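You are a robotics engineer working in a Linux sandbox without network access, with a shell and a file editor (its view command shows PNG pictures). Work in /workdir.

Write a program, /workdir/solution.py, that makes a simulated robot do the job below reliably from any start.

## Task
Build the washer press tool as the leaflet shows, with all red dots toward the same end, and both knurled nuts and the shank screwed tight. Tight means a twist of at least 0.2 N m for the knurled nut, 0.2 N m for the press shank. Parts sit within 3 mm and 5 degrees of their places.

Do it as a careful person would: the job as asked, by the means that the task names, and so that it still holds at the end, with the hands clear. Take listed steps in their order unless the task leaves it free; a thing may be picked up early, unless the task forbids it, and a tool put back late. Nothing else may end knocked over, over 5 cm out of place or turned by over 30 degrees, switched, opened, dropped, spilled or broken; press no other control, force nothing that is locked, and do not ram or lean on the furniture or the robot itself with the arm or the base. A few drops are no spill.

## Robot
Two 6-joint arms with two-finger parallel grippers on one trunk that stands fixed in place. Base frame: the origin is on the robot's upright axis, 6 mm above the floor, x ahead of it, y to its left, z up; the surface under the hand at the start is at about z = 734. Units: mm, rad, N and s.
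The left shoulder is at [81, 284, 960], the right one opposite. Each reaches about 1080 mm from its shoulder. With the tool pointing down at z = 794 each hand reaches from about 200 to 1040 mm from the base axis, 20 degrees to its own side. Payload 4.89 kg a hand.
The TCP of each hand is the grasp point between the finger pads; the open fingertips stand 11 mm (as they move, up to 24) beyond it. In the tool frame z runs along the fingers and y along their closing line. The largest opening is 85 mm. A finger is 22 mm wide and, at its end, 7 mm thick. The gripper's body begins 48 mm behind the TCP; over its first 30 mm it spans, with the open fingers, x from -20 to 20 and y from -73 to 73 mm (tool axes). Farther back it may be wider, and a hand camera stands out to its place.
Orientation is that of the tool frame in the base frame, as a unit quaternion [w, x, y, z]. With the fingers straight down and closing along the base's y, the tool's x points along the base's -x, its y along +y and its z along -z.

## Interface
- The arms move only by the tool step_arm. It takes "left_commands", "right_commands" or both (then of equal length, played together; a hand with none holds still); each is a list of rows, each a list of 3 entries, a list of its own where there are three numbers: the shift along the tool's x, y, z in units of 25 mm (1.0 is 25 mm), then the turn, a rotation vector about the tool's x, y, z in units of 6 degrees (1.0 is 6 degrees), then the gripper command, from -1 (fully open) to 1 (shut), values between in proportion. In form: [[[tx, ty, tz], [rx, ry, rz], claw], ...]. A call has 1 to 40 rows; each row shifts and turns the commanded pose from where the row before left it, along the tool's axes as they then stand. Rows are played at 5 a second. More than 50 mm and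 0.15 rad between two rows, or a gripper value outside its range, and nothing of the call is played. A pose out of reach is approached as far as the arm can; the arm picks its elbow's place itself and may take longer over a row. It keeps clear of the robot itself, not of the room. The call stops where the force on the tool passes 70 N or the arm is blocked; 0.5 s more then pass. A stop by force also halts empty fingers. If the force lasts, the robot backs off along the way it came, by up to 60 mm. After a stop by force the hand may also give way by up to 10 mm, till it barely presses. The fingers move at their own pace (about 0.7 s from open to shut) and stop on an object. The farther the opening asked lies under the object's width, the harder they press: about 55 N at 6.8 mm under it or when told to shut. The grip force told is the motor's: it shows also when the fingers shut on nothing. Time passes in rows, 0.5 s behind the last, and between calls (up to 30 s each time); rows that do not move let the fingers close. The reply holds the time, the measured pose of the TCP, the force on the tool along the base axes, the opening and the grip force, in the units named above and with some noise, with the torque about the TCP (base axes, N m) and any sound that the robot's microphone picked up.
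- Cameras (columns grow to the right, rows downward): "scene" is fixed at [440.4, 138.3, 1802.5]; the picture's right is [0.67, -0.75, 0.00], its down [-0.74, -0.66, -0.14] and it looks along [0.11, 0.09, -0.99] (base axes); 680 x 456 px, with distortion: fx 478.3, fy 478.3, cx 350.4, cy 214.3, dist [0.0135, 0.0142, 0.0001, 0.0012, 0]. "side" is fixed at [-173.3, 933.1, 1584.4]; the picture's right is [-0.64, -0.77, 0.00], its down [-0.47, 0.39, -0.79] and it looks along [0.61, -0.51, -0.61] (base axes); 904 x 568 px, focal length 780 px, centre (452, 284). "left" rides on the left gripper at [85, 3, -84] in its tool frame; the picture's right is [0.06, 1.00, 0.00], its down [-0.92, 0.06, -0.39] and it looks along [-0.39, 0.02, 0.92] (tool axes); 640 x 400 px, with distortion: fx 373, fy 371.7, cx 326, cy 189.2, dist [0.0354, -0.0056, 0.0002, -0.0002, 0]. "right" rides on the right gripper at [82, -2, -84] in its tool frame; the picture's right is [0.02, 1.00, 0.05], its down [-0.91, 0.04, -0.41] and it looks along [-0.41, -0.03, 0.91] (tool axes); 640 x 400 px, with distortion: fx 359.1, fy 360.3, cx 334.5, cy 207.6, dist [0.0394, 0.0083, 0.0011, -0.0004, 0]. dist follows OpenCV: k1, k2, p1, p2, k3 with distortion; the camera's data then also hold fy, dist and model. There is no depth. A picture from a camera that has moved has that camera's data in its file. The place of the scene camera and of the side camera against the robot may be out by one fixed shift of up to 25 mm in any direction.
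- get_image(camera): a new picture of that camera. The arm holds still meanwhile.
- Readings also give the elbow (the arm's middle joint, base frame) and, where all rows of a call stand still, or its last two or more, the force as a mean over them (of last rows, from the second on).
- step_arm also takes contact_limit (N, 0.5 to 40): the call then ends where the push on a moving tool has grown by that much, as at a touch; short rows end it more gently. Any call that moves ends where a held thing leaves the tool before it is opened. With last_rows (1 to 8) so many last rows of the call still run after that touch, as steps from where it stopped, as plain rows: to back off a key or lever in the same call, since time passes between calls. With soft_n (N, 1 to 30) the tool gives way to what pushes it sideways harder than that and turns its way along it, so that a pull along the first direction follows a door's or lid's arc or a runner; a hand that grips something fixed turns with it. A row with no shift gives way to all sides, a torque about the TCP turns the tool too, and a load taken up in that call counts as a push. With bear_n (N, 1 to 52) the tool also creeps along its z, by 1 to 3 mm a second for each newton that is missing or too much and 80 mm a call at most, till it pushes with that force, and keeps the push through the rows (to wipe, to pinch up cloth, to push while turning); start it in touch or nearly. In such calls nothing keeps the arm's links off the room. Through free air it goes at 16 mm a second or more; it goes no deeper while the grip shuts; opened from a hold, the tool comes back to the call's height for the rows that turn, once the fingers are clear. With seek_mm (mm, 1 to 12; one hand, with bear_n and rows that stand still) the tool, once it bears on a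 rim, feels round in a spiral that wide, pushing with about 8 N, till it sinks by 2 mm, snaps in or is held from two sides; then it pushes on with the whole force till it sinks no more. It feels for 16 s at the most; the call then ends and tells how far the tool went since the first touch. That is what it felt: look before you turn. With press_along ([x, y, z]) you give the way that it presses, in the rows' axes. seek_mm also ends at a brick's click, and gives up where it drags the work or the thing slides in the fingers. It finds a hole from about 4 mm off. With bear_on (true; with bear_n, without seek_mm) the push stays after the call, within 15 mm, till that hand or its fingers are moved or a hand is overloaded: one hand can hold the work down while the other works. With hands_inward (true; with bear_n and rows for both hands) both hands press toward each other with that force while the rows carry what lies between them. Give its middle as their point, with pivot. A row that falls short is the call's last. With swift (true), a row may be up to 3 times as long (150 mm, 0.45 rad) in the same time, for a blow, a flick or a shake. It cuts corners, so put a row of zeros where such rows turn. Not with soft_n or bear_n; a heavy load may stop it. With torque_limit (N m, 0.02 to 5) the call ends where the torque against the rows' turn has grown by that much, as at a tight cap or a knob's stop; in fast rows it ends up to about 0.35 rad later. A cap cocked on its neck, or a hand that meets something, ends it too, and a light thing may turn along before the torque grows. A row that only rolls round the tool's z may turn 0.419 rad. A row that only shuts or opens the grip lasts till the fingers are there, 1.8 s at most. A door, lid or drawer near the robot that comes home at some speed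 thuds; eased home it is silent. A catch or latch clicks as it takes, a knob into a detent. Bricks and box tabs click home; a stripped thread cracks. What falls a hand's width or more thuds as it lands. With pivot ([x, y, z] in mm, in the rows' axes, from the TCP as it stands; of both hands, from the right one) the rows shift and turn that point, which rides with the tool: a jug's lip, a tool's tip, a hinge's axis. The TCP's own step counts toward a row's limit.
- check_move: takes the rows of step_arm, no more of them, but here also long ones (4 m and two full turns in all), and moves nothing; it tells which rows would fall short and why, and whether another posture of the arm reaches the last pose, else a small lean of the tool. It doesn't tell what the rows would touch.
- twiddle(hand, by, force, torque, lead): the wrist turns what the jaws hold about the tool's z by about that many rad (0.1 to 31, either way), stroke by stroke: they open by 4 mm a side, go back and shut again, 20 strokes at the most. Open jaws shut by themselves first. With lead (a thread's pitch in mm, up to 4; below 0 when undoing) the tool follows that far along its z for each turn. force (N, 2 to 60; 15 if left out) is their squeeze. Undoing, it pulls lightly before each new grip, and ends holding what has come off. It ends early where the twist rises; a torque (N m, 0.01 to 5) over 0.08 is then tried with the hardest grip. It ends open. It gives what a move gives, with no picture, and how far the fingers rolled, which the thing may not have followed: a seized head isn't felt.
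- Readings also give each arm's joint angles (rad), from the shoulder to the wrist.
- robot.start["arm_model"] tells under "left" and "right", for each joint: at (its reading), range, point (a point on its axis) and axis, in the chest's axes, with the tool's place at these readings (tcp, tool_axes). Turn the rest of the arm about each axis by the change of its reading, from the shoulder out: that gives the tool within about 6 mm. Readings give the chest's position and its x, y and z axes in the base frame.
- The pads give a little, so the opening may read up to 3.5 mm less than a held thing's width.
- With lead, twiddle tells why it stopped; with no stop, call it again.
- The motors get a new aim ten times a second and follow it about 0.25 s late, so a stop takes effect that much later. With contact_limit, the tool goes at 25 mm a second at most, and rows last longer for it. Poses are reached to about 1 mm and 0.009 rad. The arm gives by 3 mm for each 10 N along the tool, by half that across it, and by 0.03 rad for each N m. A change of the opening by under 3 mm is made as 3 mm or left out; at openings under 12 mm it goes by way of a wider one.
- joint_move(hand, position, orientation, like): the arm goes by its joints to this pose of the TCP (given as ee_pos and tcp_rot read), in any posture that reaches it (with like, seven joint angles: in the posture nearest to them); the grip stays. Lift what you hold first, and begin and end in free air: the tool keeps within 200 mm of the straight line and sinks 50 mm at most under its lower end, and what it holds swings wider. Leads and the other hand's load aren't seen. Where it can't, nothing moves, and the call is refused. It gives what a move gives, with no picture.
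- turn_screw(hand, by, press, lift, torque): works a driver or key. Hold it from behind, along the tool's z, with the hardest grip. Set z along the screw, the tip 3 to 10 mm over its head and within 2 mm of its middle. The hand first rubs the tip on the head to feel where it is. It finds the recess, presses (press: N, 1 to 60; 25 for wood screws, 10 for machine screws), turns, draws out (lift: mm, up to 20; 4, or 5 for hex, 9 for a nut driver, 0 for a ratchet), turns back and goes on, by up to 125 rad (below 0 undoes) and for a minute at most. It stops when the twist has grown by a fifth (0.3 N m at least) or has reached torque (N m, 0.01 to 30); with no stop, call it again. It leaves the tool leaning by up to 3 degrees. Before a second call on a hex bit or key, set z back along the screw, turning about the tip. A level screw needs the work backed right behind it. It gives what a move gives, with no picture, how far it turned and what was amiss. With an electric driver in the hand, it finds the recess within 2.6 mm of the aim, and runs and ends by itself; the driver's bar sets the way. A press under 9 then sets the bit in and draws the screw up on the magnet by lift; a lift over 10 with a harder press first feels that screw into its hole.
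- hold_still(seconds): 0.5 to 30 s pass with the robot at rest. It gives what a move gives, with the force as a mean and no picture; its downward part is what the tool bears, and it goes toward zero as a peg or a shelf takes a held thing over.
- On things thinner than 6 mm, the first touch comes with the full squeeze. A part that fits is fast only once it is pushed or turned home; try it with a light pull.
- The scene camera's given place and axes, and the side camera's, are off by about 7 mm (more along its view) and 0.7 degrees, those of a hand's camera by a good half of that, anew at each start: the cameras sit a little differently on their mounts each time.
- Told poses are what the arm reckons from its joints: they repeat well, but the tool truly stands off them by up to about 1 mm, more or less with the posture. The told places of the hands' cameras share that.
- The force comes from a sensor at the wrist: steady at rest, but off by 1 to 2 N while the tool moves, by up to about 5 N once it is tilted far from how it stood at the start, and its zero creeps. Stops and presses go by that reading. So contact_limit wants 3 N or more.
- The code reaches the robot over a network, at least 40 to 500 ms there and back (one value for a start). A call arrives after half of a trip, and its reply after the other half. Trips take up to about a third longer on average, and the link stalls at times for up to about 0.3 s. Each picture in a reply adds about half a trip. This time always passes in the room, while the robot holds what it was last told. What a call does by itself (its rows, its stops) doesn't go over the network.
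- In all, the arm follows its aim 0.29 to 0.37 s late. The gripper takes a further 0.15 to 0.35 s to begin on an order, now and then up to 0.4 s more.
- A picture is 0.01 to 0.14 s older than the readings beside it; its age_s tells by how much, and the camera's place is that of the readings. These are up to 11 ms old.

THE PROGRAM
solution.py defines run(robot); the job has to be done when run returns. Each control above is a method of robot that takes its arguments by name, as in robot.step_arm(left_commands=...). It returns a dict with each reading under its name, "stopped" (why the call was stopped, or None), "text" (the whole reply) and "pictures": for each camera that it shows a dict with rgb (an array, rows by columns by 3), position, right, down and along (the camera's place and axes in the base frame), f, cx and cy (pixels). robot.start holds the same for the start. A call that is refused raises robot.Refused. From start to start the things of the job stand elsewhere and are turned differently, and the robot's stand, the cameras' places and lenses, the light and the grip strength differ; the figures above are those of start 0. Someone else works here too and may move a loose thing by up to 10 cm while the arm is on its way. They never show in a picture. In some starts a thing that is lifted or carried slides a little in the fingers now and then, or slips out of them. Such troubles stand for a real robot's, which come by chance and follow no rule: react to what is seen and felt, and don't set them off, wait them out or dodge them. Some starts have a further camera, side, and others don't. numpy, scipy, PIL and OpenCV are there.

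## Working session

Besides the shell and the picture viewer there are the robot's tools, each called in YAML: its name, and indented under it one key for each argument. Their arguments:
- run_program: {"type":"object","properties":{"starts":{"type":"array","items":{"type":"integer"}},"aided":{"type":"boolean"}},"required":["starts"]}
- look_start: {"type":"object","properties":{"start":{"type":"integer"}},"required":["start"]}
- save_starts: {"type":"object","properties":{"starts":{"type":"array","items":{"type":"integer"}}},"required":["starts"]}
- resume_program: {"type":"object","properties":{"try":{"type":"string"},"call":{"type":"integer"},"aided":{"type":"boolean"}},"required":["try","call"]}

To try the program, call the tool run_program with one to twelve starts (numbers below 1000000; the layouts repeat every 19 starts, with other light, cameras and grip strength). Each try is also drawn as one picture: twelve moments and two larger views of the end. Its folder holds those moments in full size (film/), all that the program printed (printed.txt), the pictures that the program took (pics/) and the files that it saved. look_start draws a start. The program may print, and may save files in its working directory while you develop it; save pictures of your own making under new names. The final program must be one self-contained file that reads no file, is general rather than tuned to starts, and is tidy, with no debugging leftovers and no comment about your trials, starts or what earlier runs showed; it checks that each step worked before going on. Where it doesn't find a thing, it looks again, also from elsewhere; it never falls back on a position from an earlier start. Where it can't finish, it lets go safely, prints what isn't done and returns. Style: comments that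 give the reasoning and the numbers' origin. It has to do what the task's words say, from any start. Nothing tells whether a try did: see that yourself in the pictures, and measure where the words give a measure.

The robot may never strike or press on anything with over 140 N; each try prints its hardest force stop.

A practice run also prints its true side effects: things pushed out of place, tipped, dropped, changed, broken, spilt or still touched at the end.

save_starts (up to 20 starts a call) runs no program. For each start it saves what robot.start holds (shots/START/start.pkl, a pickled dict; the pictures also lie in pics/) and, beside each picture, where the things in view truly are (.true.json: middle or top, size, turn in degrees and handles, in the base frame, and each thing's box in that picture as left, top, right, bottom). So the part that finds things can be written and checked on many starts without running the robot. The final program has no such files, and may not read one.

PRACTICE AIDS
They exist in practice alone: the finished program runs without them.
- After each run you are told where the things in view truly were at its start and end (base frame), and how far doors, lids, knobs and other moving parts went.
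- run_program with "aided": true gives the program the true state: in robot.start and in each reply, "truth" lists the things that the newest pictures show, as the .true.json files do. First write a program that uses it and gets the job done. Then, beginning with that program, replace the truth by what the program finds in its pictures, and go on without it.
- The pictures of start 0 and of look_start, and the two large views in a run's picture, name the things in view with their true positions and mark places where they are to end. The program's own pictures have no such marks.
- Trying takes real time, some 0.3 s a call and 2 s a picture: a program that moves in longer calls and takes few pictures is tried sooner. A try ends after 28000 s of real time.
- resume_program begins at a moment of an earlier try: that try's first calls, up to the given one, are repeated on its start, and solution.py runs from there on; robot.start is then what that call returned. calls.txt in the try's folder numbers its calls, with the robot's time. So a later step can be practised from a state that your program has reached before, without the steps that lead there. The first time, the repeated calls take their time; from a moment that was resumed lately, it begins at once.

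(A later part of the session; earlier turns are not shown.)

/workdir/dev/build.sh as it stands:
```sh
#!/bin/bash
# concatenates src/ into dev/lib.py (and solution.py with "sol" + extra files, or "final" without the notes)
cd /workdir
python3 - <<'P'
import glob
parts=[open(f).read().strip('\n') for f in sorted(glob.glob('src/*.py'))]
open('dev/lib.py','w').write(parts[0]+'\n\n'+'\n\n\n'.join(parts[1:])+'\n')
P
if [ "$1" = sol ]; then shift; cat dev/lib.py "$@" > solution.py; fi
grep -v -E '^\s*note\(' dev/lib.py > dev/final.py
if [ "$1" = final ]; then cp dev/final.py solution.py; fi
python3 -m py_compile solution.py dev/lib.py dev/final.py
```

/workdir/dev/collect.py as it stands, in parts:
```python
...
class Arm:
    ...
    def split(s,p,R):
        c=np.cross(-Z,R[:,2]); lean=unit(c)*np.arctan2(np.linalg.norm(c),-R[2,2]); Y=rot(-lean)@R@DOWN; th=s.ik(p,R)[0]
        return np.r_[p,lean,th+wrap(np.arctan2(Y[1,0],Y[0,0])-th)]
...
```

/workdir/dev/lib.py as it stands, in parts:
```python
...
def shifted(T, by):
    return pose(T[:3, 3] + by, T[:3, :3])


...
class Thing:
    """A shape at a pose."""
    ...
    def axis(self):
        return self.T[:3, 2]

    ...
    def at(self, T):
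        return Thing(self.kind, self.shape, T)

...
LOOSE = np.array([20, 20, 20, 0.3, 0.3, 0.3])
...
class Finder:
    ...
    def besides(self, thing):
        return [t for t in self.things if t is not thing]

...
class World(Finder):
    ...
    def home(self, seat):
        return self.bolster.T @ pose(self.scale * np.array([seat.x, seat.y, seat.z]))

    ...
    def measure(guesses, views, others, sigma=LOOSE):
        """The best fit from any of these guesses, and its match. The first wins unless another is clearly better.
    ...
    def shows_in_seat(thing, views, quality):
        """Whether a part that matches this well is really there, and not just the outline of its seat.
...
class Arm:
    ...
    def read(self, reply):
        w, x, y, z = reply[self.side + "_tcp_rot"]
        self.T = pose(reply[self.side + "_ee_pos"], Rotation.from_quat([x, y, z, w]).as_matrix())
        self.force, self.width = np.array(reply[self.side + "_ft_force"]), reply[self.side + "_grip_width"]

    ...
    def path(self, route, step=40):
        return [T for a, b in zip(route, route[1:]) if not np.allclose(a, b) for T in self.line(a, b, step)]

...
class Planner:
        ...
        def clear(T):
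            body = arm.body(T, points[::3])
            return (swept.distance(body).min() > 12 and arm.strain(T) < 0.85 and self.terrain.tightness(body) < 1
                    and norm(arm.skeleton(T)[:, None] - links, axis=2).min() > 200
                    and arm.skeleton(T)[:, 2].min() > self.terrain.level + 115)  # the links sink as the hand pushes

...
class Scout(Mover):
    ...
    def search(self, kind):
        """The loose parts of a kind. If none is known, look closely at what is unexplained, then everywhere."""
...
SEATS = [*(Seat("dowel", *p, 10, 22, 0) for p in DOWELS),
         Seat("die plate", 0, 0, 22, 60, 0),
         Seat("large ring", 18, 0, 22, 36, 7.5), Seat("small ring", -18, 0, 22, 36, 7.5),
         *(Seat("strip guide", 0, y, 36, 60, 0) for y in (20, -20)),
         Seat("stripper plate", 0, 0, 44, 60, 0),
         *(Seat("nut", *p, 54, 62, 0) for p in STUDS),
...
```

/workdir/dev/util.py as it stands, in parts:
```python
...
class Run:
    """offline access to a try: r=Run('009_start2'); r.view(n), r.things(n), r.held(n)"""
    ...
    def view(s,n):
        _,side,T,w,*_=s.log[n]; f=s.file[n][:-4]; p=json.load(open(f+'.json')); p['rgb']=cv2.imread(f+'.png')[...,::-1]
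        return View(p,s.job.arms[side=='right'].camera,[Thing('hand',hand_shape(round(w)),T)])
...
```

```bash
cd /workdir && cat src/40_find.py
```

```text
# ---------------------------------------------------------------------------
# Searching the pictures for parts
# ---------------------------------------------------------------------------

class Sheet:
    """The edge directions of one picture, laid flat on the bench.

    There a point at any height is found by a mere stretch from the spot under the camera,
    which makes it cheap to try a part in very many poses.
    """

    CELL = 1.25  # mm; about a pixel from the height of the survey

    def __init__(self, view, level):
        self.eye, self.height = view.eye, view.eye[2] - level
        grid = level_grid(self.eye - self.height, self.eye + self.height, self.CELL, level)
        colour, seen = view.laid_on(grid)
        weight = np.float32(seen * np.maximum(1 - (norm((grid - self.eye)[..., :2], axis=2) / self.height) ** 2, 0))
        dx, dy = (cv2.Scharr(colour * np.float32([1, 1.5, 1.2]), -1, *d, scale=1 / 32) for d in ((1, 0), (0, 1)))
        xx, yy, xy = (np.einsum("ijk,ijk->ij", a, b) for a, b in ((dx, dx), (dy, dy), (dx, dy)))
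        # Directions at twice their angle, so that light-to-dark and dark-to-light are the same.
        gain = weight / (xx + yy + FAINT_EDGE ** 2)
        self.field = cv2.merge([(yy - xx) * gain, -2 * xy * gain, weight])

    def stretch(self, points):
        return self.height / np.maximum(self.eye[2] - points[..., 2:], 1) / self.CELL

    def cells(self, points):
        return np.float32((points[..., :2] - self.eye[:2]) * self.stretch(points) + self.height / self.CELL)

    def erase(self, thing):
        points, ways = thing.contour(self.eye)
        strokes = self.cells(points[:, None] + ways[:, None] * [[-0.6], [0.6]] * thing.shape.spacing)
        cv2.polylines(self.field, np.int32(strokes.round()), False, (0, 0, 0), 4)

    def busy(self):
        """Where edges run several ways, as at a corner or a rim but not in the wood's grain, and the weights."""
        ways, weight = self.field[..., :2], cv2.blur(self.field[..., 2], (17, 17))
        busy = cv2.blur(norm(ways, axis=2), (17, 17)) - norm(cv2.blur(ways, (17, 17)), axis=2)
        grain = np.median(busy[weight > 0.2] / weight[weight > 0.2])
        return cv2.merge([busy - grain * weight, weight])

    def agreement(self, cells, points, ways):
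        """For rows of contour cells, how much of each follows edges, and how much of it is in sight."""
        sight = points - self.eye
        x, y = np.moveaxis(np.float32(unit(ways[..., :2] - sight[..., :2] * ways[..., 2:] / sight[..., 2:])), -1, 0)
        cos, sin, weight = np.moveaxis(sample(self.field, cells), -1, 0)
        return np.array([(cos * (x * x - y * y) + sin * (2 * x * y)).sum(1), weight.sum(1)])


def nearest_sheets(sheets, spot):
    patch = level_grid(spot - 15, spot + 16, 10, spot[2])
    return sorted(sheets, key=lambda s: -sample(s.field, s.cells(patch))[..., 2].sum())[:4]


def best_shift(thing, spots, sheets):
    """The best of these shifts of a thing, with its score."""
    total = np.array([[0], [5]])  # the start keeps a few lucky points from winning
    for sheet in sheets:
        points, ways = thing.contour(sheet.eye - spots.mean(0))
        some = np.linspace(0, len(points) - 1, 40).astype(int)
        points, ways = points[some] + spots.mean(0), ways[some]
        shifts = np.float32(spots - spots.mean(0))[:, None, :2]
        total = total + sheet.agreement(sheet.cells(points) + shifts * np.float32(sheet.stretch(points)), points, ways)
    scores = total[0] / total[1]
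    return scores.max(), thing.at(shifted(thing.T, spots[scores.argmax()]))


def best_turn(thing, dot, sheets):
    """The best turn of a plate about its red dot, with its score."""
    own = apply(thing.T, thing.shape.dot[:3])
    points, ways = (a[::3] for a in thing.contour(own + 5000 * Z))
    turns = Rotation.from_rotvec(np.outer(np.arange(0, -2 * np.pi, -2 / thing.shape.size[0]), Z)).as_matrix()
    points, ways = dot + (points - own) @ turns, ways @ turns
    total = np.array([[0], [5]]) + sum(s.agreement(s.cells(points), points, ways) for s in sheets)
    scores = total[0] / total[1]
    return scores.max(), thing.at(pose(dot, turns[scores.argmax()].T) @ shifted(thing.T, -own))


def red_dots(views, heights):
    """The points where rays through red specks of several pictures meet, near any of these heights."""
    eyes, rays = [], []
    for view in views:
        colour = view.colour
        speck = cv2.morphologyEx(colour[..., 1], cv2.MORPH_TOPHAT, np.ones((31, 31))) > 0.3
        _, _, stats, centres = cv2.connectedComponentsWithStats(np.uint8(speck & is_red(colour)))
        for uv, (_, _, width, height, area) in zip(centres[1:], stats[1:]):
            if area >= max(8, 0.35 * max(width, height) ** 2):
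                eyes.append(view.eye)
                rays.append(view.rays(uv)[0])
    eyes, rays, dots = np.reshape(eyes, (-1, 3)), np.reshape(rays, (-1, 3)), []
    while len(rays) > 1 and len(dots) < 12:
        tries = (eyes + rays * ((heights[:, None] - eyes[:, 2]) / rays[:, 2])[..., None]).reshape(-1, 1, 3)
        votes = np.maximum(1 - (norm(np.cross(tries - eyes, rays), axis=2) / 2) ** 2, 0)
        met = votes[votes.sum(1).argmax()] > 0
        if met.sum() < 2:
            break
        across = np.eye(3) - rays[met, :, None] * rays[met, None]
        dots.append(np.linalg.lstsq(across.sum(0), np.einsum("nij,nj->i", across, eyes[met]), rcond=None)[0])
        rest = (norm(np.cross(dots[-1] - eyes, rays), axis=1) > 6) & ~met
        eyes, rays = eyes[rest], rays[rest]
    return dots


def overlap(a, b):
    """Whether two things would fill the same room. A pin may stand in a socket that is wide enough."""
    for pin, socket in ((a, b), (b, a)):
        if "socket" in socket.kind and pin.shape.round and norm(pin.T[:3, 3] - socket.T[:3, 3]) < 2.5:
            if pin.shape.rods[0, 4] < socket.shape.circles[0, 3] and pin.shape.size[2] > 2 * socket.shape.size[2]:
                return False
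    if norm(a.centre - b.centre) > a.shape.radius + b.shape.radius:
        return False
    return any(p.distance(np.vstack([q.centre, q.outline])).min() < -2.5 for p, q in ((a, b), (b, a)))


def alike(a, b):
    return a.kind == b.kind and norm(a.centre - b.centre) < 6 and a.axis @ b.axis > 0.7


def evidence(thing, views, others):
    """By how much a thing matches better than the best chance outline on the bench, which gets about 0.33.

    A round part that is tipped has more ways to match by chance, and its flanks fit any straight edge.
    """
    quality = match(thing, views, others)
    if thing.shape.round and thing.axis[2] < 0.999:
        return min(quality, match(thing, views, others, ends=True)) - 0.42
    return quality - 0.33


# A thing that is there matches by 0.5 to 0.85, but steel on wood by as little as 0.43 in a blurred picture.
POOR_MATCH = 0.35
SURE, LIKELY = 0.15, 0.06  # evidence


class Finder:
    """The things known on the bench, and the search for those still missing."""

    def __init__(self, bench, bolster, leaflet):
        self.bench, self.bolster, self.level = bench, bolster, bench.T[2, 3]
        self.scale = bolster.shape.size[0] / KIT["bolster"][1].size[0]
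        self.shapes = {kind: shape.scaled(self.scale) for kind, (_, shape) in KIT.items()}
        self.things = [bolster] + [leaflet] * (leaflet is not None)
        self.built = {}  # seat: the thing that sits there
        self.doubts = []  # spots where the last wide search left edges unexplained
        self.ghosts = []  # likely things that turned out not to be there
        self.rails = []  # the middle of each pair of rails that a plate was found on

    def of_kind(self, kind):
        return [t for t in self.things if t.kind == kind]

    def besides(self, thing):
        return [t for t in self.things if t is not thing]

    def missing(self, kinds):
        return [kind for kind in kinds if len(self.of_kind(kind)) < KIT[kind][0]]

    def find(self, kinds, views, low, high, close=False):
        """Add the missing things of these kinds that the views show between two corners.

        Plates go first and parts that may lie any way round last: each find leaves less to search.
        What is only likely waits till the end, in case something better turns up.
        """
        sheets, erased, likely = [Sheet(view, self.level) for view in views], [], []
        # A plate may lean on a board's edge: 12 mm under half of its width make about 0.45 rad.
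        leans = [[(0, 0, 0)], list(product(np.linspace(-0.45, 0.45, 7), np.linspace(-0.3, 0.3, 7), [0]))]
        # One that was dropped may also lie on top of what is built, or lean on it more steeply.
        top = max((t.outline[:, 2].max() + 25 for t in self.built.values()), default=self.level + 60)
        leans += [list(product(np.linspace(-0.9, 0.9, 10), np.linspace(-0.9, 0.9, 10), [0]))] * bool(self.built)
        dots = red_dots(views, np.arange(self.level + 5, top, 1.5))
        for tilts in leans:
            dots = [d for d in dots if all(t.distance(d) > 2 for t in self.things)]
            plates = [Thing(kind, self.shapes[kind], pose(axes=rot(tilt)))
                      for kind in self.missing(kinds) if self.shapes[kind].dot is not None for tilt in tilts]
            trials = [best_turn(t, dot, nearest_sheets(sheets, dot)) for t in plates for dot in dots]
            self.accept(self.refined(trials, views, LOOSE, close), views, SURE)
        rounds = [kind for kind in kinds if self.shapes[kind].round]
        parts = [kind for kind in rounds if "socket" not in kind]
        plates = [kind for kind in kinds if kind not in rounds]
        for group, tips in ((rounds, [0]), (["strip guide"], [0]), (["shank"], [70, 90, 110]), (parts, [90, 180]),
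                            (parts, [30, 60, 120, 150]), (["strip guide"], [10, 20, 32]), (plates, [0, 90, 180, 270])):
            known = 0
            while known < len(self.things) and set(self.missing(group)) & set(kinds):
                known, trials = len(self.things), []
                for thing, sheet in product([t for t in self.things if t not in erased], sheets):
                    sheet.erase(thing)
                erased, maps = list(self.things), [sheet.busy() for sheet in sheets]
                for kind, tip in product(self.missing(group), tips):
                    things = self.rests(kind, np.radians(tip))
                    for tile in self.tiles(sheets, maps, low, high, 2 * things[0].centre[2]) if things else ():
                        near = nearest_sheets(sheets, tile.mean(0) + things[0].centre[2] * Z)
                        trials += [best_shift(thing, tile, near) for thing in things]
                likely += self.accept(self.refined(trials, views, LOOSE if any(tips) else RESTING, close), views, SURE)
        self.accept([t for t in likely if t.shape.round and not any(alike(t, g) for g in self.ghosts)], views, LIKELY)
        if not close:
            self.note_doubts(sheets, low, high)

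    def note_doubts(self, sheets, low, high):
        maps = [sheet.busy() for sheet in sheets]
        spots, busy = map(np.concatenate, zip(*self.busy_spots(sheets, maps, low, high, 20)))
        busy *= np.all([t.distance(spots + 10 * Z) > 9 for t in self.things if t.kind in KIT], axis=0)
        self.doubts = []
        while self.missing(PARTS) and busy.any() and len(self.doubts) < 6:
            self.doubts.append(spots[busy.argmax()])
            busy[norm(spots - self.doubts[-1], axis=1) < 50] = 0

    def busy_spots(self, sheets, maps, low, high, height):
        """For each level top, the spots with unexplained edges at their foot or this high above, and how many."""
        for support in [self.bench] + [t for t in self.things if not t.shape.round and t.axis[2] > 0.999]:
            spots = level_grid(low, high, 4.5, support.T[2, 3] + support.shape.boxes[0, 3])
            totals = [sum(sample(m, s.cells(spots + z * Z)) for s, m in zip(sheets, maps)) for z in (8, height)]
            busy = np.maximum(*(t[..., 0] / (t[..., 1] + 0.3) for t in totals))
            keep = (support.distance(spots) < 8) & (busy > 0.1)  # a spring, the plainest part, gives 0.14
            spots, busy, keep = spots[keep], busy[keep], keep[keep]
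            for other in self.things:
                if other.kind == "leaflet":
                    keep &= ~other.shape.hides(local(other.T, 9999 * Z), local(other.T, spots), 0)
                elif other is not support and "socket" not in other.kind:
                    keep &= other.distance(spots + 5 * Z) > (-4.5 if other.kind == "board" else 0)
            yield spots[keep], busy[keep]

    def tiles(self, sheets, maps, low, high, height):
        """The busy spots in patches so small that a camera sees a part alike on all spots of one."""
        fine = level_grid((-1.5, -1.5), (2, 2), 1.5, 0).reshape(-1, 1, 3)
        for spots, _ in self.busy_spots(sheets, maps, low, high, height):
            patch = (spots // 45) @ (1, 1000, 0)
            yield from ((spots[patch == n] + fine).reshape(-1, 3) for n in np.unique(patch))

    def rests(self, kind, tip):
        """All ways to set a part down at the origin, a long one by its end, when tipped by this angle.

        A plate rolls from face to face about its length, but leans with one end up.
        """
        shape, things = self.shapes[kind], []
        if tip > 2 and shape.reversible:
            return things
        upright = shape.round and abs(np.sin(tip)) < 0.01
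        endwise = shape.round or abs(np.sin(2 * tip)) > 0.01
        period = np.pi if shape.reversible and not endwise else 2 * np.pi
        spins = [0] if upright else np.arange(0, period, 6 / shape.size.max())
        end = np.zeros(3) if shape.round else shape.circles[0, :3]
        anchor = shape.middle if shape.size.max() < 1.9 * shape.size.min() else end
        for spin, rail in product(spins, [0] if shape.round else [0, RAIL * self.scale]):
            axes = rot(spin * Z) @ rot(tip * (Y if endwise else X))
            place = (rail - (shape.edges[0] @ axes[2]).min()) * Z - axes @ anchor * (1, 1, 0)
            things.append(Thing(kind, shape, pose(place, axes)))
        return things

    def refined(self, trials, views, sigma, close):
        """The best of these scored trials, fitted to the pictures."""
        fitted = []
        for score, thing in sorted(trials, key=lambda t: -t[0]):
            same = [t for t in fitted if t.kind == thing.kind]
            if score > 0.15 and len(same) < 12 and sum(alike(t, thing) for t in same) < 2:
                fitted.append(fit(thing, best_views(views, thing.centre), self.things, CLOSE[not close:], sigma))
        # What shows by less than one whole outline in all pictures together may match on a single edge.
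        return [t for t in fitted if not self.is_rail(t)
                and sum(len(v.outline(t, self.things)[0]) / (len(t.contour(v.eye)[0]) + 1)
                        for v in best_views(views, t.centre)) > 1]

    def accept(self, things, views, least):
        """Take those with this much evidence, best first: a look-alike matches less well. Returns the likely rest."""
        while True:
            things = [t for t in things if self.missing([t.kind])
                      and not any(overlap(t, known) for known in self.things if known.kind in KIT)]
            rated = [(evidence(t, best_views(views, t.centre), self.things), t) for t in things]
            things = [t for rating, t in rated if rating > 0]
            rating, best = max(rated, key=lambda r: r[0], default=(0, None))
            if rating < least:
                return things
            note("found", best.kind, best.centre, best.axis, rating) if len(views) < 20 or rating < .2 else 0
            self.things.append(best)
            if not best.shape.round and abs(best.T[2, 3] - self.level - self.scale * (BOARD + RAIL)) < 2:
                self.rails.append(best.T[:3, 3])

    def is_rail(self, thing):
        """A rail, 10 mm beside its pair's middle, has the very outline of a thin pin that lies on the board."""
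        return (thing.kind in ("dowel", "small punch") and abs(thing.axis[2]) < 0.5
                and any(thing.distance(middle) < 16 for middle in self.rails))
```

```bash
cd /workdir && cat src/60_plan.py src/65_move.py
```

```text
# ---------------------------------------------------------------------------
# Choosing grasps
# ---------------------------------------------------------------------------

class Terrain:
    """The height of everything over the bench, mm by mm. What is above it can come and go straight up."""

    MARGINS = (1, 2, 4, 8)

    def __init__(self, things, level):
        self.low, self.level = np.array([100, -1000]), level
        height = np.full((1200, 2000), level, np.float32)
        for thing in things:
            outline = thing.outline
            grid = level_grid(np.floor(outline.min(0)) - 5, outline.max(0) + 5, 1, level).reshape(-1, 3)
            share = thing.shape.entry(local(thing.T, grid.mean(0) + 1e6 * Z), local(thing.T, grid), 0)
            np.maximum.at(height, self.cells(grid), level + 1e6 * (1 - share))
        self.height = height
        self.widened = [cv2.dilate(height, cv2.getStructuringElement(cv2.MORPH_ELLIPSE, (2 * m + 1,) * 2))
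                        for m in self.MARGINS]

    def cells(self, points):
        return tuple(np.clip(np.round(points[..., :2] - self.low).astype(int), 0, (1199, 1999)).T)

    def tightness(self, points):
        """A cost for the least sideways room around these points; infinite where they would touch."""
        cells = self.cells(points)
        for height, cost in zip(self.widened[::-1], (0, 0.3, 1.2, 3)):
            if (points[:, 2] - height[cells]).min() > 1:
                return cost
        return np.inf


# Where the pads take a round part: the middle of that stretch above its underside, and half its length.
# Pins are taken high, so that the fingers stay above the studs; rings must enter their holes halfway.
HANDLES = {"dowel": (36, 10), "pillar": (97, 13), "small ring": (11, 3), "large ring": (11, 3), "spring": (49, 11),
           "small punch": (58.5, 6), "large punch": (58.5, 6), "nut": (8.5, 5.5), "shank": (30, 14)}

Grasp = namedtuple("Grasp", "cost width tools")  # tools: poses that differ only by the part's own symmetry
Plan = namedtuple("Plan", "cost arm tool width goal")


def pinch(point, closing, up, width, lean, below, aside):
    """The tool pose whose pads cover a point, leaning about the closing line, with their lowest corner below it."""
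    ahead = np.cross(closing, -up)
    axes = rot(lean * closing) @ np.c_[ahead, closing, -up]
    side, slope = (1 if axes[:, 0] @ up <= 0 else -1), max(np.tan(abs(lean)), 1e-6)
    middle = (min(below / slope, 22 / np.cos(lean) - below * slope) - below * slope) / 2
    corner = point - below * up + (side * middle + aside) * ahead
    return pose(corner - axes @ (11 * side, 0, tip_reach(width)), axes)


def grasps(thing, scale):
    """All grasps worth trying, the plainest first."""
    shape, axes = thing.shape, thing.T[:3, :3].T
    z = thing.axis
    handles = []  # cost, point, width, how far the pads may reach below the point, closing lines, up
    if not shape.round:
        half, v = shape.halves[0], np.abs(axes[:, 2]).argmax()
        up = np.sign(axes[v, 2]) * np.eye(3)[v]
        point = shape.mids[0] + up * max(0, half[v] - 15)
        handles += [(4 * (k == 0), point, 2 * half[k], min(half[v] - 1.7, 6), [s * axes[k]], up @ axes)
                    for k, s in product(range(3), (1, -1)) if k != v and 2 * half[k] < 77]
        handles += [(5, (a, b, top - 10), d, 8, around(thing), z) for a, b, _, top, d in shape.rods if z[2] > 0.5]
    elif z[2] > 0.99:
        height, below = scale * np.array(HANDLES[thing.kind])
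        handles.append((0, height * Z, shape.size[0], below, around(thing), z))
    else:
        length = shape.size[2]
        width = shape.rods[0, 4] if "punch" in thing.kind else shape.size[0]
        if z[2] < -0.99:
            handles.append((0, min(length / 2, 18) * Z, width, min(length / 2 - 1.7, 8), around(thing), -z))
        else:
            deepest = min(10, width / 2 - 1.2)
            handles += [(cost, share * length * Z, width, deepest, [s * unit(np.cross(z, Z))], Z)
                        for (cost, share), s in product([(0, 0.5), (1, 0.7), (1, 0.3)], (1, -1))]
            if abs(z[2]) < 0.2 and 30 < length < 77:
                handles += [(2, length / 2 * Z, length, deepest, [s * z], unit(Z - z * z[2])) for s in (1, -1)]
    found, asides = [], [0, 3, -3, 6, -6] + [10, -10, 14, -14] * (not shape.round)
    for cost, point, width, deepest, lines, up in handles:
        for lean, depth, aside in product(np.radians(np.arange(-60, 61, 7.5)), (1, 0.6, 0.35), asides):
            # Off their middle the pads must still cover a pin, which they don't when they lean far.
            covered = aside == 0 or abs(np.tan(lean)) < depth * deepest / 16 and (abs(aside) < 7 or len(lines) == 1)
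            if covered and (depth > 0.5 or depth * deepest > 2.5):
                tool = partial(pinch, apply(thing.T, point), up=up, width=width, lean=lean,
                               below=depth * deepest, aside=aside)
                found.append(Grasp(cost + 3 * abs(lean) + 4 * lean ** 2 + 4 * (1 - depth) + abs(aside) / 3, width,
                                   partial(map, tool, lines)))
    return sorted(found, key=lambda grasp: grasp.cost)


def opening_for(width):
    """3 mm of play on each side; under 12 mm the jaws would first open wider by themselves."""
    return max(width + 6, 13)


class Planner:
    """Chooses the arm and the hand's pose: within reach, clear of all else, and as upright as can be."""

    def __init__(self, arms, terrain, scale, tried):
        self.arms, self.terrain, self.scale, self.tried = arms, terrain, scale, tried

    def easiest(self, arm, tools, points, rise, bound=np.inf):
        """Cost and index of the best tool pose under a bound; the hand must also reach this rise above it."""
        costs = []
        for n, T in enumerate(tools):
            if T[2, 2] < -0.48 and (strain := max(arm.strain(T), arm.strain(shifted(T, rise * Z)))) < 0.93:
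                repeats = sum(norm((T - old)[:3, 3]) < 20 and norm((T - old)[:3, :3]) < 0.5 for old in self.tried)
                costs.append((strain + 0.15 * abs(arm.wrist(T)[2]) + 8 * (1 + T[2, 2]) + 1.5 * repeats, n))
        best = np.inf, None
        for cost, n in sorted(costs):
            if cost < bound and (cost := cost + self.terrain.tightness(arm.body(tools[n], points))) < bound:
                best, bound = (cost, n), cost
        return best

    def transfer(self, thing, goals, rise, square=False):
        """The cheapest way to take the thing to one of the goal poses, coming down on it from this rise.

        With square, the tool's z must run along the part's own axis, as for screwing it on.
        """
        goals = np.array(goals)
        if thing.shape.reversible and thing.axis[2] < 0.8:
            goals = np.vstack([goals, goals @ thing.shape.flip])
        best = Plan(np.inf, None, None, None, None)
        for grasp, arm in product(grasps(thing, self.scale), self.arms):
            if grasp.cost >= best.cost:
                break
            tools, points = list(grasp.tools()), hand_points(round(grasp.width), round(opening_for(grasp.width) + 1))
            hold = inv(tools[0]) @ thing.T
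            if square and (norm(hold[:2, 3]) > 0.1 or hold[2, 2] > -0.9999):
                continue
            if thing.distance(apply(tools[0], points[points[:, 2] < -47])).min() < 2:
                continue
            taking, n = self.easiest(arm, tools, points, 35, best.cost - grasp.cost)
            if n is not None:
                ends = goals @ inv(thing.T) @ tools[n]
                level = np.abs(ends[:, 2, 1]) < abs(tools[n][2, 1]) + 0.1  # no finger much lower than the other
                leaving, m = self.easiest(arm, ends[level], points, rise, best.cost - grasp.cost - taking)
                if m is not None:
                    best = Plan(grasp.cost + taking + leaving, arm, tools[n], grasp.width, goals[level][m])
        return best if best.arm else None

    def leave(self, arm, goals):
        """The best of these poses for the thing that the arm holds."""
        points = hand_points(round(arm.width), round(opening_for(arm.width) + 1))
        n = self.easiest(arm, np.array(goals) @ inv(arm.load.T), points, 30)[1]
        return None if n is None else goals[n]

    def touch(self, point, opening, rise):
        """An arm and a pose with its fingertips on a point: upright if possible, and with the nearer hand."""
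        for lean, arm in product((0, 0.15, 0.3), sorted(self.arms, key=lambda arm: norm(arm.T[:3, 3] - point))):
            tools = [pinch(point, rot(yaw * Z) @ Y, Z, opening, s * lean, 0.1, 0)
                     for yaw, s in product(np.radians(np.arange(0, 360, 10)), (1, -1))]
            n = self.easiest(arm, [shifted(T, 2 * Z) for T in tools], hand_points(opening, opening), rise)[1]
            if n is not None:
                return arm, tools[n]
        return None, None

    def drag(self, thing, others, goals):
        """An arm, a pose with its fingertips on a thing's top, and the shortest free way to where it can be taken."""
        top, points = np.r_[thing.centre[:2], thing.outline[:, 2].max()], hand_points(0, 0)
        gaps = [(t, min(t.distance(thing.outline).min(), 2) - 1) for t in others]
        for length, turn in product((15, 30, 45, 60), np.arange(16) * np.pi / 8):
            along = rot((heading(thing.T[:3, 2 if thing.shape.round else 0]) + turn) * Z) @ X
            steps = np.outer(np.arange(0, length + 1, 5), along)
            if (np.ptp(self.terrain.height[self.terrain.cells(top + steps)]) > 1  # it would fall off an edge
                    or any(t.distance(thing.outline + steps[:, None]).min() < gap for t, gap in gaps)):
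                continue
            arm, tool = self.touch(top + 5 * along, 0, 30)
            if (arm and all(self.terrain.tightness(arm.body(shifted(tool, s), points)) < np.inf for s in steps)
                    and all(self.transfer(thing.at(shifted(thing.T, s)), goals, 30) for s in steps[-2:])):
                return arm, tool, steps[-1]
        return None, None, None

    def brace(self, arm, spots, busy, work):
        """A route that takes shut fingertips to 8 mm above one of the spots, while the busy hand rolls at its work.

        The hand leans toward its own side and comes in along its own axis. Spots with a long lever go first.
        """
        points, swept, links = hand_points(0, 0), Thing("hand", SWEPT, work), busy.skeleton(work)

        def clear(T):
            body = arm.body(T, points[::3])
            return (swept.distance(body).min() > 12 and arm.strain(T) < 0.85 and self.terrain.tightness(body) < 1
                    and norm(arm.skeleton(T)[:, None] - links, axis=2).min() > 200
                    and arm.skeleton(T)[:, 2].min() > self.terrain.level + 115)  # the links sink as the hand pushes

        tips, rolls = points[points[:, 2] > 20], sorted(np.arange(-2.5, 2.6, 0.5), key=abs)
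        spots = sorted(spots, key=lambda spot: -norm(spot - work[:3, 3]))
        for turns in ((0.6, 0.3, 0.9, 0, 1.2), (-0.3, -0.6)):
            for spot, lean, turn, roll in product(spots, (0.75, 0.6, 0.9, 1.05), turns, rolls):
                away = rot(-arm.sign * turn * Z) @ unit((arm.base - spot) * (1, 1, 0))
                axes = tool_axes(heading(-away) + roll, lean * np.cross(Z, away))
                heights = tips @ axes[2]
                tool = pose(spot + 8 * Z - axes @ tips[heights < heights.min() + 1].mean(0), axes)
                route = [arm.parking, tool @ pose(-200 * Z), tool]
                if clear(tool) and all(map(clear, arm.path(route, 25))):
                    return route
        return None

# ---------------------------------------------------------------------------
# Moving about
# ---------------------------------------------------------------------------

class Mover:
    """Both arms over one bench. One works while the other waits out of its way."""

    def __init__(self, robot):
        self.robot = robot
        self.arms = [Arm(robot, side) for side in ("left", "right")]
        self.world = None

    def nearest_arm(self, spot):
        """The arm to look at a spot with; a load would be in its camera's way."""
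        return min(self.arms, key=lambda arm: (arm.load is not None, norm(arm.base - spot)))

    def other(self, arm):
        return self.arms[arm is self.arms[0]]

    def park(self, arm):
        if norm((arm.T - arm.parking)[:3, 3]) > 20:
            self.carry(arm, arm.parking)

    def travel(self, arm, goal):
        self.park(self.other(arm))
        self.carry(arm, goal)

    def carry(self, arm, goal):
        """Up, across above all that stands near the way, and down; round the leaflet if need be."""
        if self.world is None:
            return arm.move(goal)
        points = hand_points(round(arm.width), round(arm.opening))[::5]
        if arm.load:
            points = np.vstack([points, arm.load.outline])
        way = [arm.aim] + arm.line(arm.aim, goal)
        height = self.world.top_near([T[:3, 3] for T in way], 200) + 20 - min((points @ T[2, :3]).min() for T in way)
        enough = min(15, *(self.leaflet_gap(arm, T, points) - 1 for T in (arm.aim, goal)))
        for up, back in ((0, 0), (70, 0), (70, 100), (70, 200)):
            first, last = (arm.within_reach(shifted(T, max(0, height + up - T[2, 3]) * Z)) for T in (arm.aim, goal))
            route = [first, *(shifted(T, -np.clip(T[0, 3] - 450, 0, back) * X) for T in (first, last)), last]
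            if all(self.leaflet_gap(arm, T, points) > enough for T in arm.path(route)):
                break
        arm.move(*route, goal, step=20 if arm.load else 40)  # at 10 cm a second, a part that slips isn't flung far

    def leaflet_gap(self, arm, T, points):
        return min((t.distance(arm.body(T, points)).min() for t in self.world.of_kind("leaflet")), default=np.inf)

    def look_at(self, arm, spot, yaw, height):
        """A picture of a spot, with the TCP this high over the bench and the tool leaning if reach demands it."""
        outward = np.cross(unit((spot - arm.base) * (1, 1, 0)), Z)
        for lean in np.arange(0, 0.9, 0.05):
            axes = tool_axes(yaw, lean * outward)
            T = pose(spot + axes[:, 2] * (self.world.level + height - spot[2]) / axes[2, 2], axes)
            if arm.strain(T) < 0.9 and self.leaflet_gap(arm, T, hand_points(85, 85)[::10]) > 15:
                break
        else:
            return self.look_at(arm, spot + 40 * unit((600, 0, spot[2]) - spot), 0.8 * yaw, height)
        if not arm.load and arm.opening < 60:
            self.carry(arm, arm.within_reach(shifted(arm.aim, max(0, T[2, 3] - arm.T[2, 3]) * Z)))
            arm.opening = 60
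        self.travel(arm, T)
        return arm.look()

    def two_looks(self, arm, spot, tool):
        """Two close pictures nearly a quarter turn apart, the second with the hand turned as in this tool pose."""
        facing = arm.wrist(pose(spot, DOWN))[0]
        roll = np.clip(wrap(heading(-tool[:3, 0]) - facing), -2.5, 2.5)
        height = max(self.world.top_near([spot], 130) - self.world.level, 45) + 45
        return [self.look_at(arm, spot, facing + r, height) for r in (roll - np.copysign(1.3, roll), roll)]
```

```bash
cd /workdir && dev/build.sh && cd dev && cat > t18.py <<'E'
from util import *
import lib,time,re,collections
N=[]
lib.note=lambda *a:N.append(a)
def insp(W,thing,seat,V):
    lifts = np.arange(0, W.scale * (seat.entry - seat.z) + 2, 3)
    seen,q=W.measure([thing.at(shifted(thing.T,l*Z)) for l in lifts],V,W.besides(thing),LOOSE)
    N.clear(); sh=W.shows_in_seat(seen,V,q); b=[a for a in N if a[0]=='brass'][0]
    return '%s off %s tilt %.1f q %.2f brass %.2f %.2f %s'%(seat.kind[:5],seen.centre-thing.centre,np.degrees(np.arccos(min(1,seen.axis[2]))),q,b[1],b[2],sh)
for d in sorted(glob.glob('/workdir/runs/%s_*'%sys.argv[1])):
    name=os.path.basename(d); L=open(d+'/log.txt').read().split('\n')
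    for i,l in enumerate(L):
        m=re.search(r' saved (\d+) ',l)
        if m and int(m[1]) in (2,3,4):
            k=int(m[1]); r=Run(name,k); W=r.W; n=int(l.split()[0]); V=[r.view(j) for j in [j for j in sorted(r.log) if j<=n][-2:]]
            if k>2: print(name,'FULL ',insp(W,W.built[SEATS[k]],SEATS[k],V))
            if k<4:
                s=SEATS[k+1]; print(name,'empty',insp(W,Thing(s.kind,W.shapes[s.kind],W.home(s)),s,V))
E
(OMP_NUM_THREADS=1 timeout 500 python3 t18.py 030 > o1 2>&1 &  OMP_NUM_THREADS=1 timeout 500 python3 t18.py 023 > o2 2>&1; wait); cat o1 o2 | sort -k2,2 -s
```

```text
030_start101 FULL  large off [ 0.32  0.17 -0.92] tilt 0.0 q 0.69 brass 1.00 0.62 True
030_start101 FULL  small off [ 0.12 -0.28 -0.32] tilt 0.0 q 0.64 brass 1.00 0.58 True
030_start103 FULL  large off [-0.89 -0.69  1.77] tilt 0.0 q 0.61 brass 1.00 0.86 True
030_start103 FULL  small off [-0.4  -0.01 -0.06] tilt 0.0 q 0.60 brass 1.00 0.81 True
030_start106 FULL  large off [ 0.35 -0.15 -0.32] tilt 0.0 q 0.65 brass 1.00 0.63 True
030_start106 FULL  small off [ 1.43 -0.36  0.03] tilt 10.6 q 0.63 brass 1.00 0.56 True
030_start107 FULL  large off [ 0.04  0.26 -0.24] tilt 0.0 q 0.67 brass 1.00 0.61 True
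030_start107 FULL  small off [-0.02  0.25 -0.4 ] tilt 0.0 q 0.66 brass 1.00 0.55 True
030_start109 FULL  large off [ 0.33 -0.07  0.29] tilt 6.1 q 0.66 brass 1.00 0.67 True
030_start109 FULL  small off [-0.62  0.08  0.12] tilt 0.0 q 0.59 brass 1.00 0.59 True
030_start110 FULL  large off [-0.48  0.34 -0.71] tilt 0.0 q 0.68 brass 1.00 0.56 True
030_start110 FULL  small off [ 0.38 -0.34 -0.91] tilt 0.0 q 0.62 brass 1.00 0.59 True
030_start111 FULL  large off [-0.42  0.21 -0.43] tilt 0.0 q 0.69 brass 1.00 0.77 True
030_start111 FULL  small off [-0.34  0.17 -0.32] tilt 0.0 q 0.66 brass 1.00 0.63 True
030_start112 FULL  large off [-0.06 -0.46 -0.37] tilt 0.0 q 0.60 brass 1.00 0.85 True
030_start112 FULL  small off [ 1.33 -0.09 -0.16] tilt 9.7 q 0.60 brass 1.00 0.77 True
030_start96 FULL  large off [-0.3   0.   -0.24] tilt 0.0 q 0.72 brass 1.00 0.55 True
030_start96 FULL  small off [-0.56 -0.17 -0.26] tilt 0.0 q 0.70 brass 1.00 0.49 True
030_start97 FULL  large off [-0.36 -0.29  0.67] tilt 0.0 q 0.63 brass 1.00 0.69 True
030_start97 FULL  small off [-0.24 -0.22  0.44] tilt 0.0 q 0.57 brass 1.00 0.65 True
030_start98 FULL  large off [-0.56 -0.42  0.04] tilt 0.0 q 0.59 brass 1.00 0.76 True
030_start98 FULL  small off [-0.22  0.06 -0.14] tilt 0.0 q 0.58 brass 1.00 0.69 True
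030_start99 FULL  large off [ 0.45  0.27 -0.54] tilt 0.0 q 0.71 brass 1.00 0.73 True
030_start99 FULL  small off [ 0.07  0.17 -0.46] tilt 0.0 q 0.71 brass 1.00 0.56 True
023_start76 FULL  large off [0.05 0.12 0.59] tilt 0.0 q 0.61 brass 1.00 0.73 True
023_start76 FULL  small off [ 1.21  0.34 -0.28] tilt 10.7 q 0.59 brass 1.00 0.68 True
023_start77 FULL  large off [-0.19 -0.63  0.01] tilt 0.0 q 0.66 brass 1.00 0.72 True
023_start77 FULL  small off [-0.06  0.27 -0.53] tilt 0.0 q 0.59 brass 1.00 0.66 True
023_start78 FULL  large off [-0.06 -0.01 -0.96] tilt 0.0 q 0.68 brass 1.00 0.61 True
023_start78 FULL  small off [-0.17  0.13 -0.27] tilt 0.0 q 0.63 brass 1.00 0.56 True
023_start79 FULL  large off [ 0.89  0.49 -0.35] tilt 8.0 q 0.59 brass 1.00 0.59 True
023_start79 FULL  small off [ 0.17  0.13 -1.09] tilt 0.0 q 0.56 brass 1.00 0.56 True
023_start81 FULL  large off [-0.15  0.52 -0.13] tilt 0.0 q 0.65 brass 1.00 0.53 True
023_start81 FULL  small off [-0.37  0.54 -0.61] tilt 0.0 q 0.65 brass 1.00 0.48 True
023_start83 FULL  large off [ 0.    0.16 -1.08] tilt 0.0 q 0.64 brass 1.00 0.47 True
023_start83 FULL  small off [-0.52  0.11 -0.61] tilt 0.0 q 0.60 brass 1.00 0.45 True
023_start85 FULL  large off [ 0.12  0.15 -0.34] tilt 0.0 q 0.69 brass 1.00 0.92 True
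023_start85 FULL  small off [ 0.07  0.08 -0.42] tilt 0.0 q 0.66 brass 1.00 0.85 True
023_start86 FULL  large off [ 0.52 -0.3  -0.89] tilt 0.0 q 0.69 brass 1.00 0.52 True
023_start86 FULL  small off [ 0.32 -0.22 -0.74] tilt 0.0 q 0.65 brass 1.00 0.48 True
023_start89 FULL  large off [ 0.23 -0.44 -0.45] tilt 0.0 q 0.65 brass 1.00 0.58 True
023_start89 FULL  small off [-0.02 -0.25 -0.17] tilt 0.0 q 0.64 brass 1.00 0.53 True
023_start92 FULL  large off [-0.86 -0.29  0.39] tilt 0.0 q 0.62 brass 1.00 0.68 True
023_start92 FULL  small off [-0.5  -0.32 -0.3 ] tilt 0.0 q 0.67 brass 1.00 0.60 True
023_start93 FULL  large off [ 0.78  0.08 -0.53] tilt 6.5 q 0.60 brass 1.00 0.62 True
023_start93 FULL  small off [ 0.22 -0.01 -0.8 ] tilt 0.0 q 0.56 brass 1.00 0.58 True
023_start94 FULL  large off [ 0.11  0.19 -0.63] tilt 0.0 q 0.60 brass 1.00 0.76 True
023_start94 FULL  small off [0.8  0.09 0.41] tilt 9.2 q 0.67 brass 1.00 0.62 True
030_start101 empty large off [-0.61  0.71  0.84] tilt 0.0 q 0.38 brass 0.00 -0.21 False
030_start101 empty small off [-0.74 -0.57  0.84] tilt 0.0 q 0.42 brass 0.00 -0.08 False
030_start103 empty large off [-0.81  0.63  1.18] tilt 0.0 q 0.46 brass 0.00 -0.20 False
030_start103 empty small off [-0.6  -0.27  0.66] tilt 0.0 q 0.55 brass 0.02 0.00 False
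030_start106 empty large off [-0.07  0.5   1.11] tilt 0.0 q 0.43 brass 0.00 -0.18 False
030_start106 empty small off [-0.53 -0.83  1.33] tilt 0.0 q 0.52 brass 0.00 -0.01 False
030_start107 empty large off [-0.49  0.43  1.09] tilt 0.0 q 0.48 brass 0.00 -0.21 False
030_start107 empty small off [0.08 0.32 0.25] tilt 0.0 q 0.42 brass 0.00 -0.06 False
030_start109 empty large off [-0.83  0.9   1.38] tilt 0.0 q 0.44 brass 0.00 -0.19 False
030_start109 empty small off [-0.78 -0.93  0.94] tilt 0.0 q 0.49 brass 0.00 -0.10 False
030_start110 empty large off [-0.45  0.54  0.94] tilt 0.0 q 0.46 brass 0.00 -0.27 False
030_start110 empty small off [-0.61  0.44  0.03] tilt 0.0 q 0.48 brass 0.00 -0.08 False
030_start111 empty large off [-0.83  1.06  1.43] tilt 0.0 q 0.42 brass 0.00 -0.13 False
030_start111 empty small off [-0.45  0.75  0.13] tilt 0.0 q 0.44 brass 0.00 0.04 False
030_start112 empty large off [-0.81  0.21  1.16] tilt 0.0 q 0.38 brass 0.00 -0.20 False
030_start112 empty small off [-0.45 -0.23  1.05] tilt 0.0 q 0.34 brass 0.00 -0.12 False
030_start96 empty large off [-0.42  0.71  1.46] tilt 0.0 q 0.43 brass 0.00 -0.19 False
030_start96 empty small off [-0.37  0.1   0.36] tilt 0.0 q 0.44 brass 0.00 -0.09 False
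030_start97 empty large off [-0.65  0.41  1.27] tilt 0.0 q 0.46 brass 0.00 -0.31 False
030_start97 empty small off [-0.19 -0.    0.67] tilt 0.0 q 0.47 brass 0.00 -0.08 False
030_start98 empty large off [-0.65  0.4   1.02] tilt 0.0 q 0.44 brass 0.00 -0.20 False
030_start98 empty small off [-0.65 -0.65  0.83] tilt 0.0 q 0.53 brass 0.00 -0.03 False
030_start99 empty large off [-0.03 -0.38  1.  ] tilt 0.0 q 0.38 brass 0.00 -0.33 False
030_start99 empty small off [-0.44 -0.1   1.31] tilt 0.0 q 0.38 brass 0.00 -0.20 False
023_start76 empty large off [-0.38  0.74  1.03] tilt 0.0 q 0.51 brass 0.00 -0.21 False
023_start76 empty small off [-0.37  0.07  0.56] tilt 0.0 q 0.49 brass 0.00 -0.11 False
023_start77 empty large off [-0.59  0.42  1.29] tilt 0.0 q 0.42 brass 0.00 -0.21 False
023_start77 empty small off [-0.05 -0.65  0.84] tilt 0.0 q 0.43 brass 0.00 -0.12 False
023_start78 empty large off [-0.48  0.3   0.91] tilt 0.0 q 0.48 brass 0.00 -0.22 False
023_start78 empty small off [-0.49 -0.82  0.86] tilt 0.0 q 0.43 brass 0.00 -0.14 False
023_start79 empty large off [-0.39  0.61  1.51] tilt 0.0 q 0.40 brass 0.00 -0.27 False
023_start79 empty small off [ 0.11 -0.07 -0.17] tilt 0.0 q 0.56 brass 0.00 0.03 False
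023_start81 empty large off [-0.46  0.94  1.19] tilt 0.0 q 0.40 brass 0.00 -0.26 False
023_start81 empty small off [-0.52 -0.11  0.55] tilt 0.0 q 0.52 brass 0.00 -0.02 False
023_start83 empty large off [-0.36 -0.09  1.31] tilt 0.0 q 0.38 brass 0.00 -0.33 False
023_start83 empty small off [-0.1   0.02  0.01] tilt 0.0 q 0.53 brass 0.00 -0.03 False
023_start85 empty large off [-0.13  0.29  1.21] tilt 6.0 q 0.48 brass 0.00 -0.26 False
023_start85 empty small off [ 0.73  0.08 -1.07] tilt 0.0 q 0.46 brass 0.00 -0.07 False
023_start86 empty large off [0.02 0.73 0.9 ] tilt 0.0 q 0.45 brass 0.00 -0.24 False
023_start86 empty small off [-0.35 -0.42  1.15] tilt 0.0 q 0.46 brass 0.00 -0.16 False
023_start89 empty large off [-0.36  0.65  1.33] tilt 0.0 q 0.43 brass 0.00 -0.25 False
023_start89 empty small off [-0.37 -0.28  1.21] tilt 0.0 q 0.36 brass 0.00 -0.18 False
023_start92 empty large off [ 0.01 -0.32 -0.13] tilt 5.5 q 0.47 brass 0.00 -0.21 False
023_start92 empty small off [-0.43  0.07  0.29] tilt 0.0 q 0.47 brass 0.00 0.02 False
023_start93 empty large off [-0.08  0.35 -0.45] tilt 0.0 q 0.40 brass 0.00 -0.34 False
023_start93 empty small off [-0.33  0.1   0.81] tilt 0.0 q 0.37 brass 0.00 -0.24 False
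023_start94 empty large off [-1.    0.41  1.34] tilt 0.0 q 0.39 brass 0.00 -0.29 False
023_start94 empty small off [-0.59 -0.28  1.11] tilt 0.0 q 0.37 brass 0.00 -0.16 False
```

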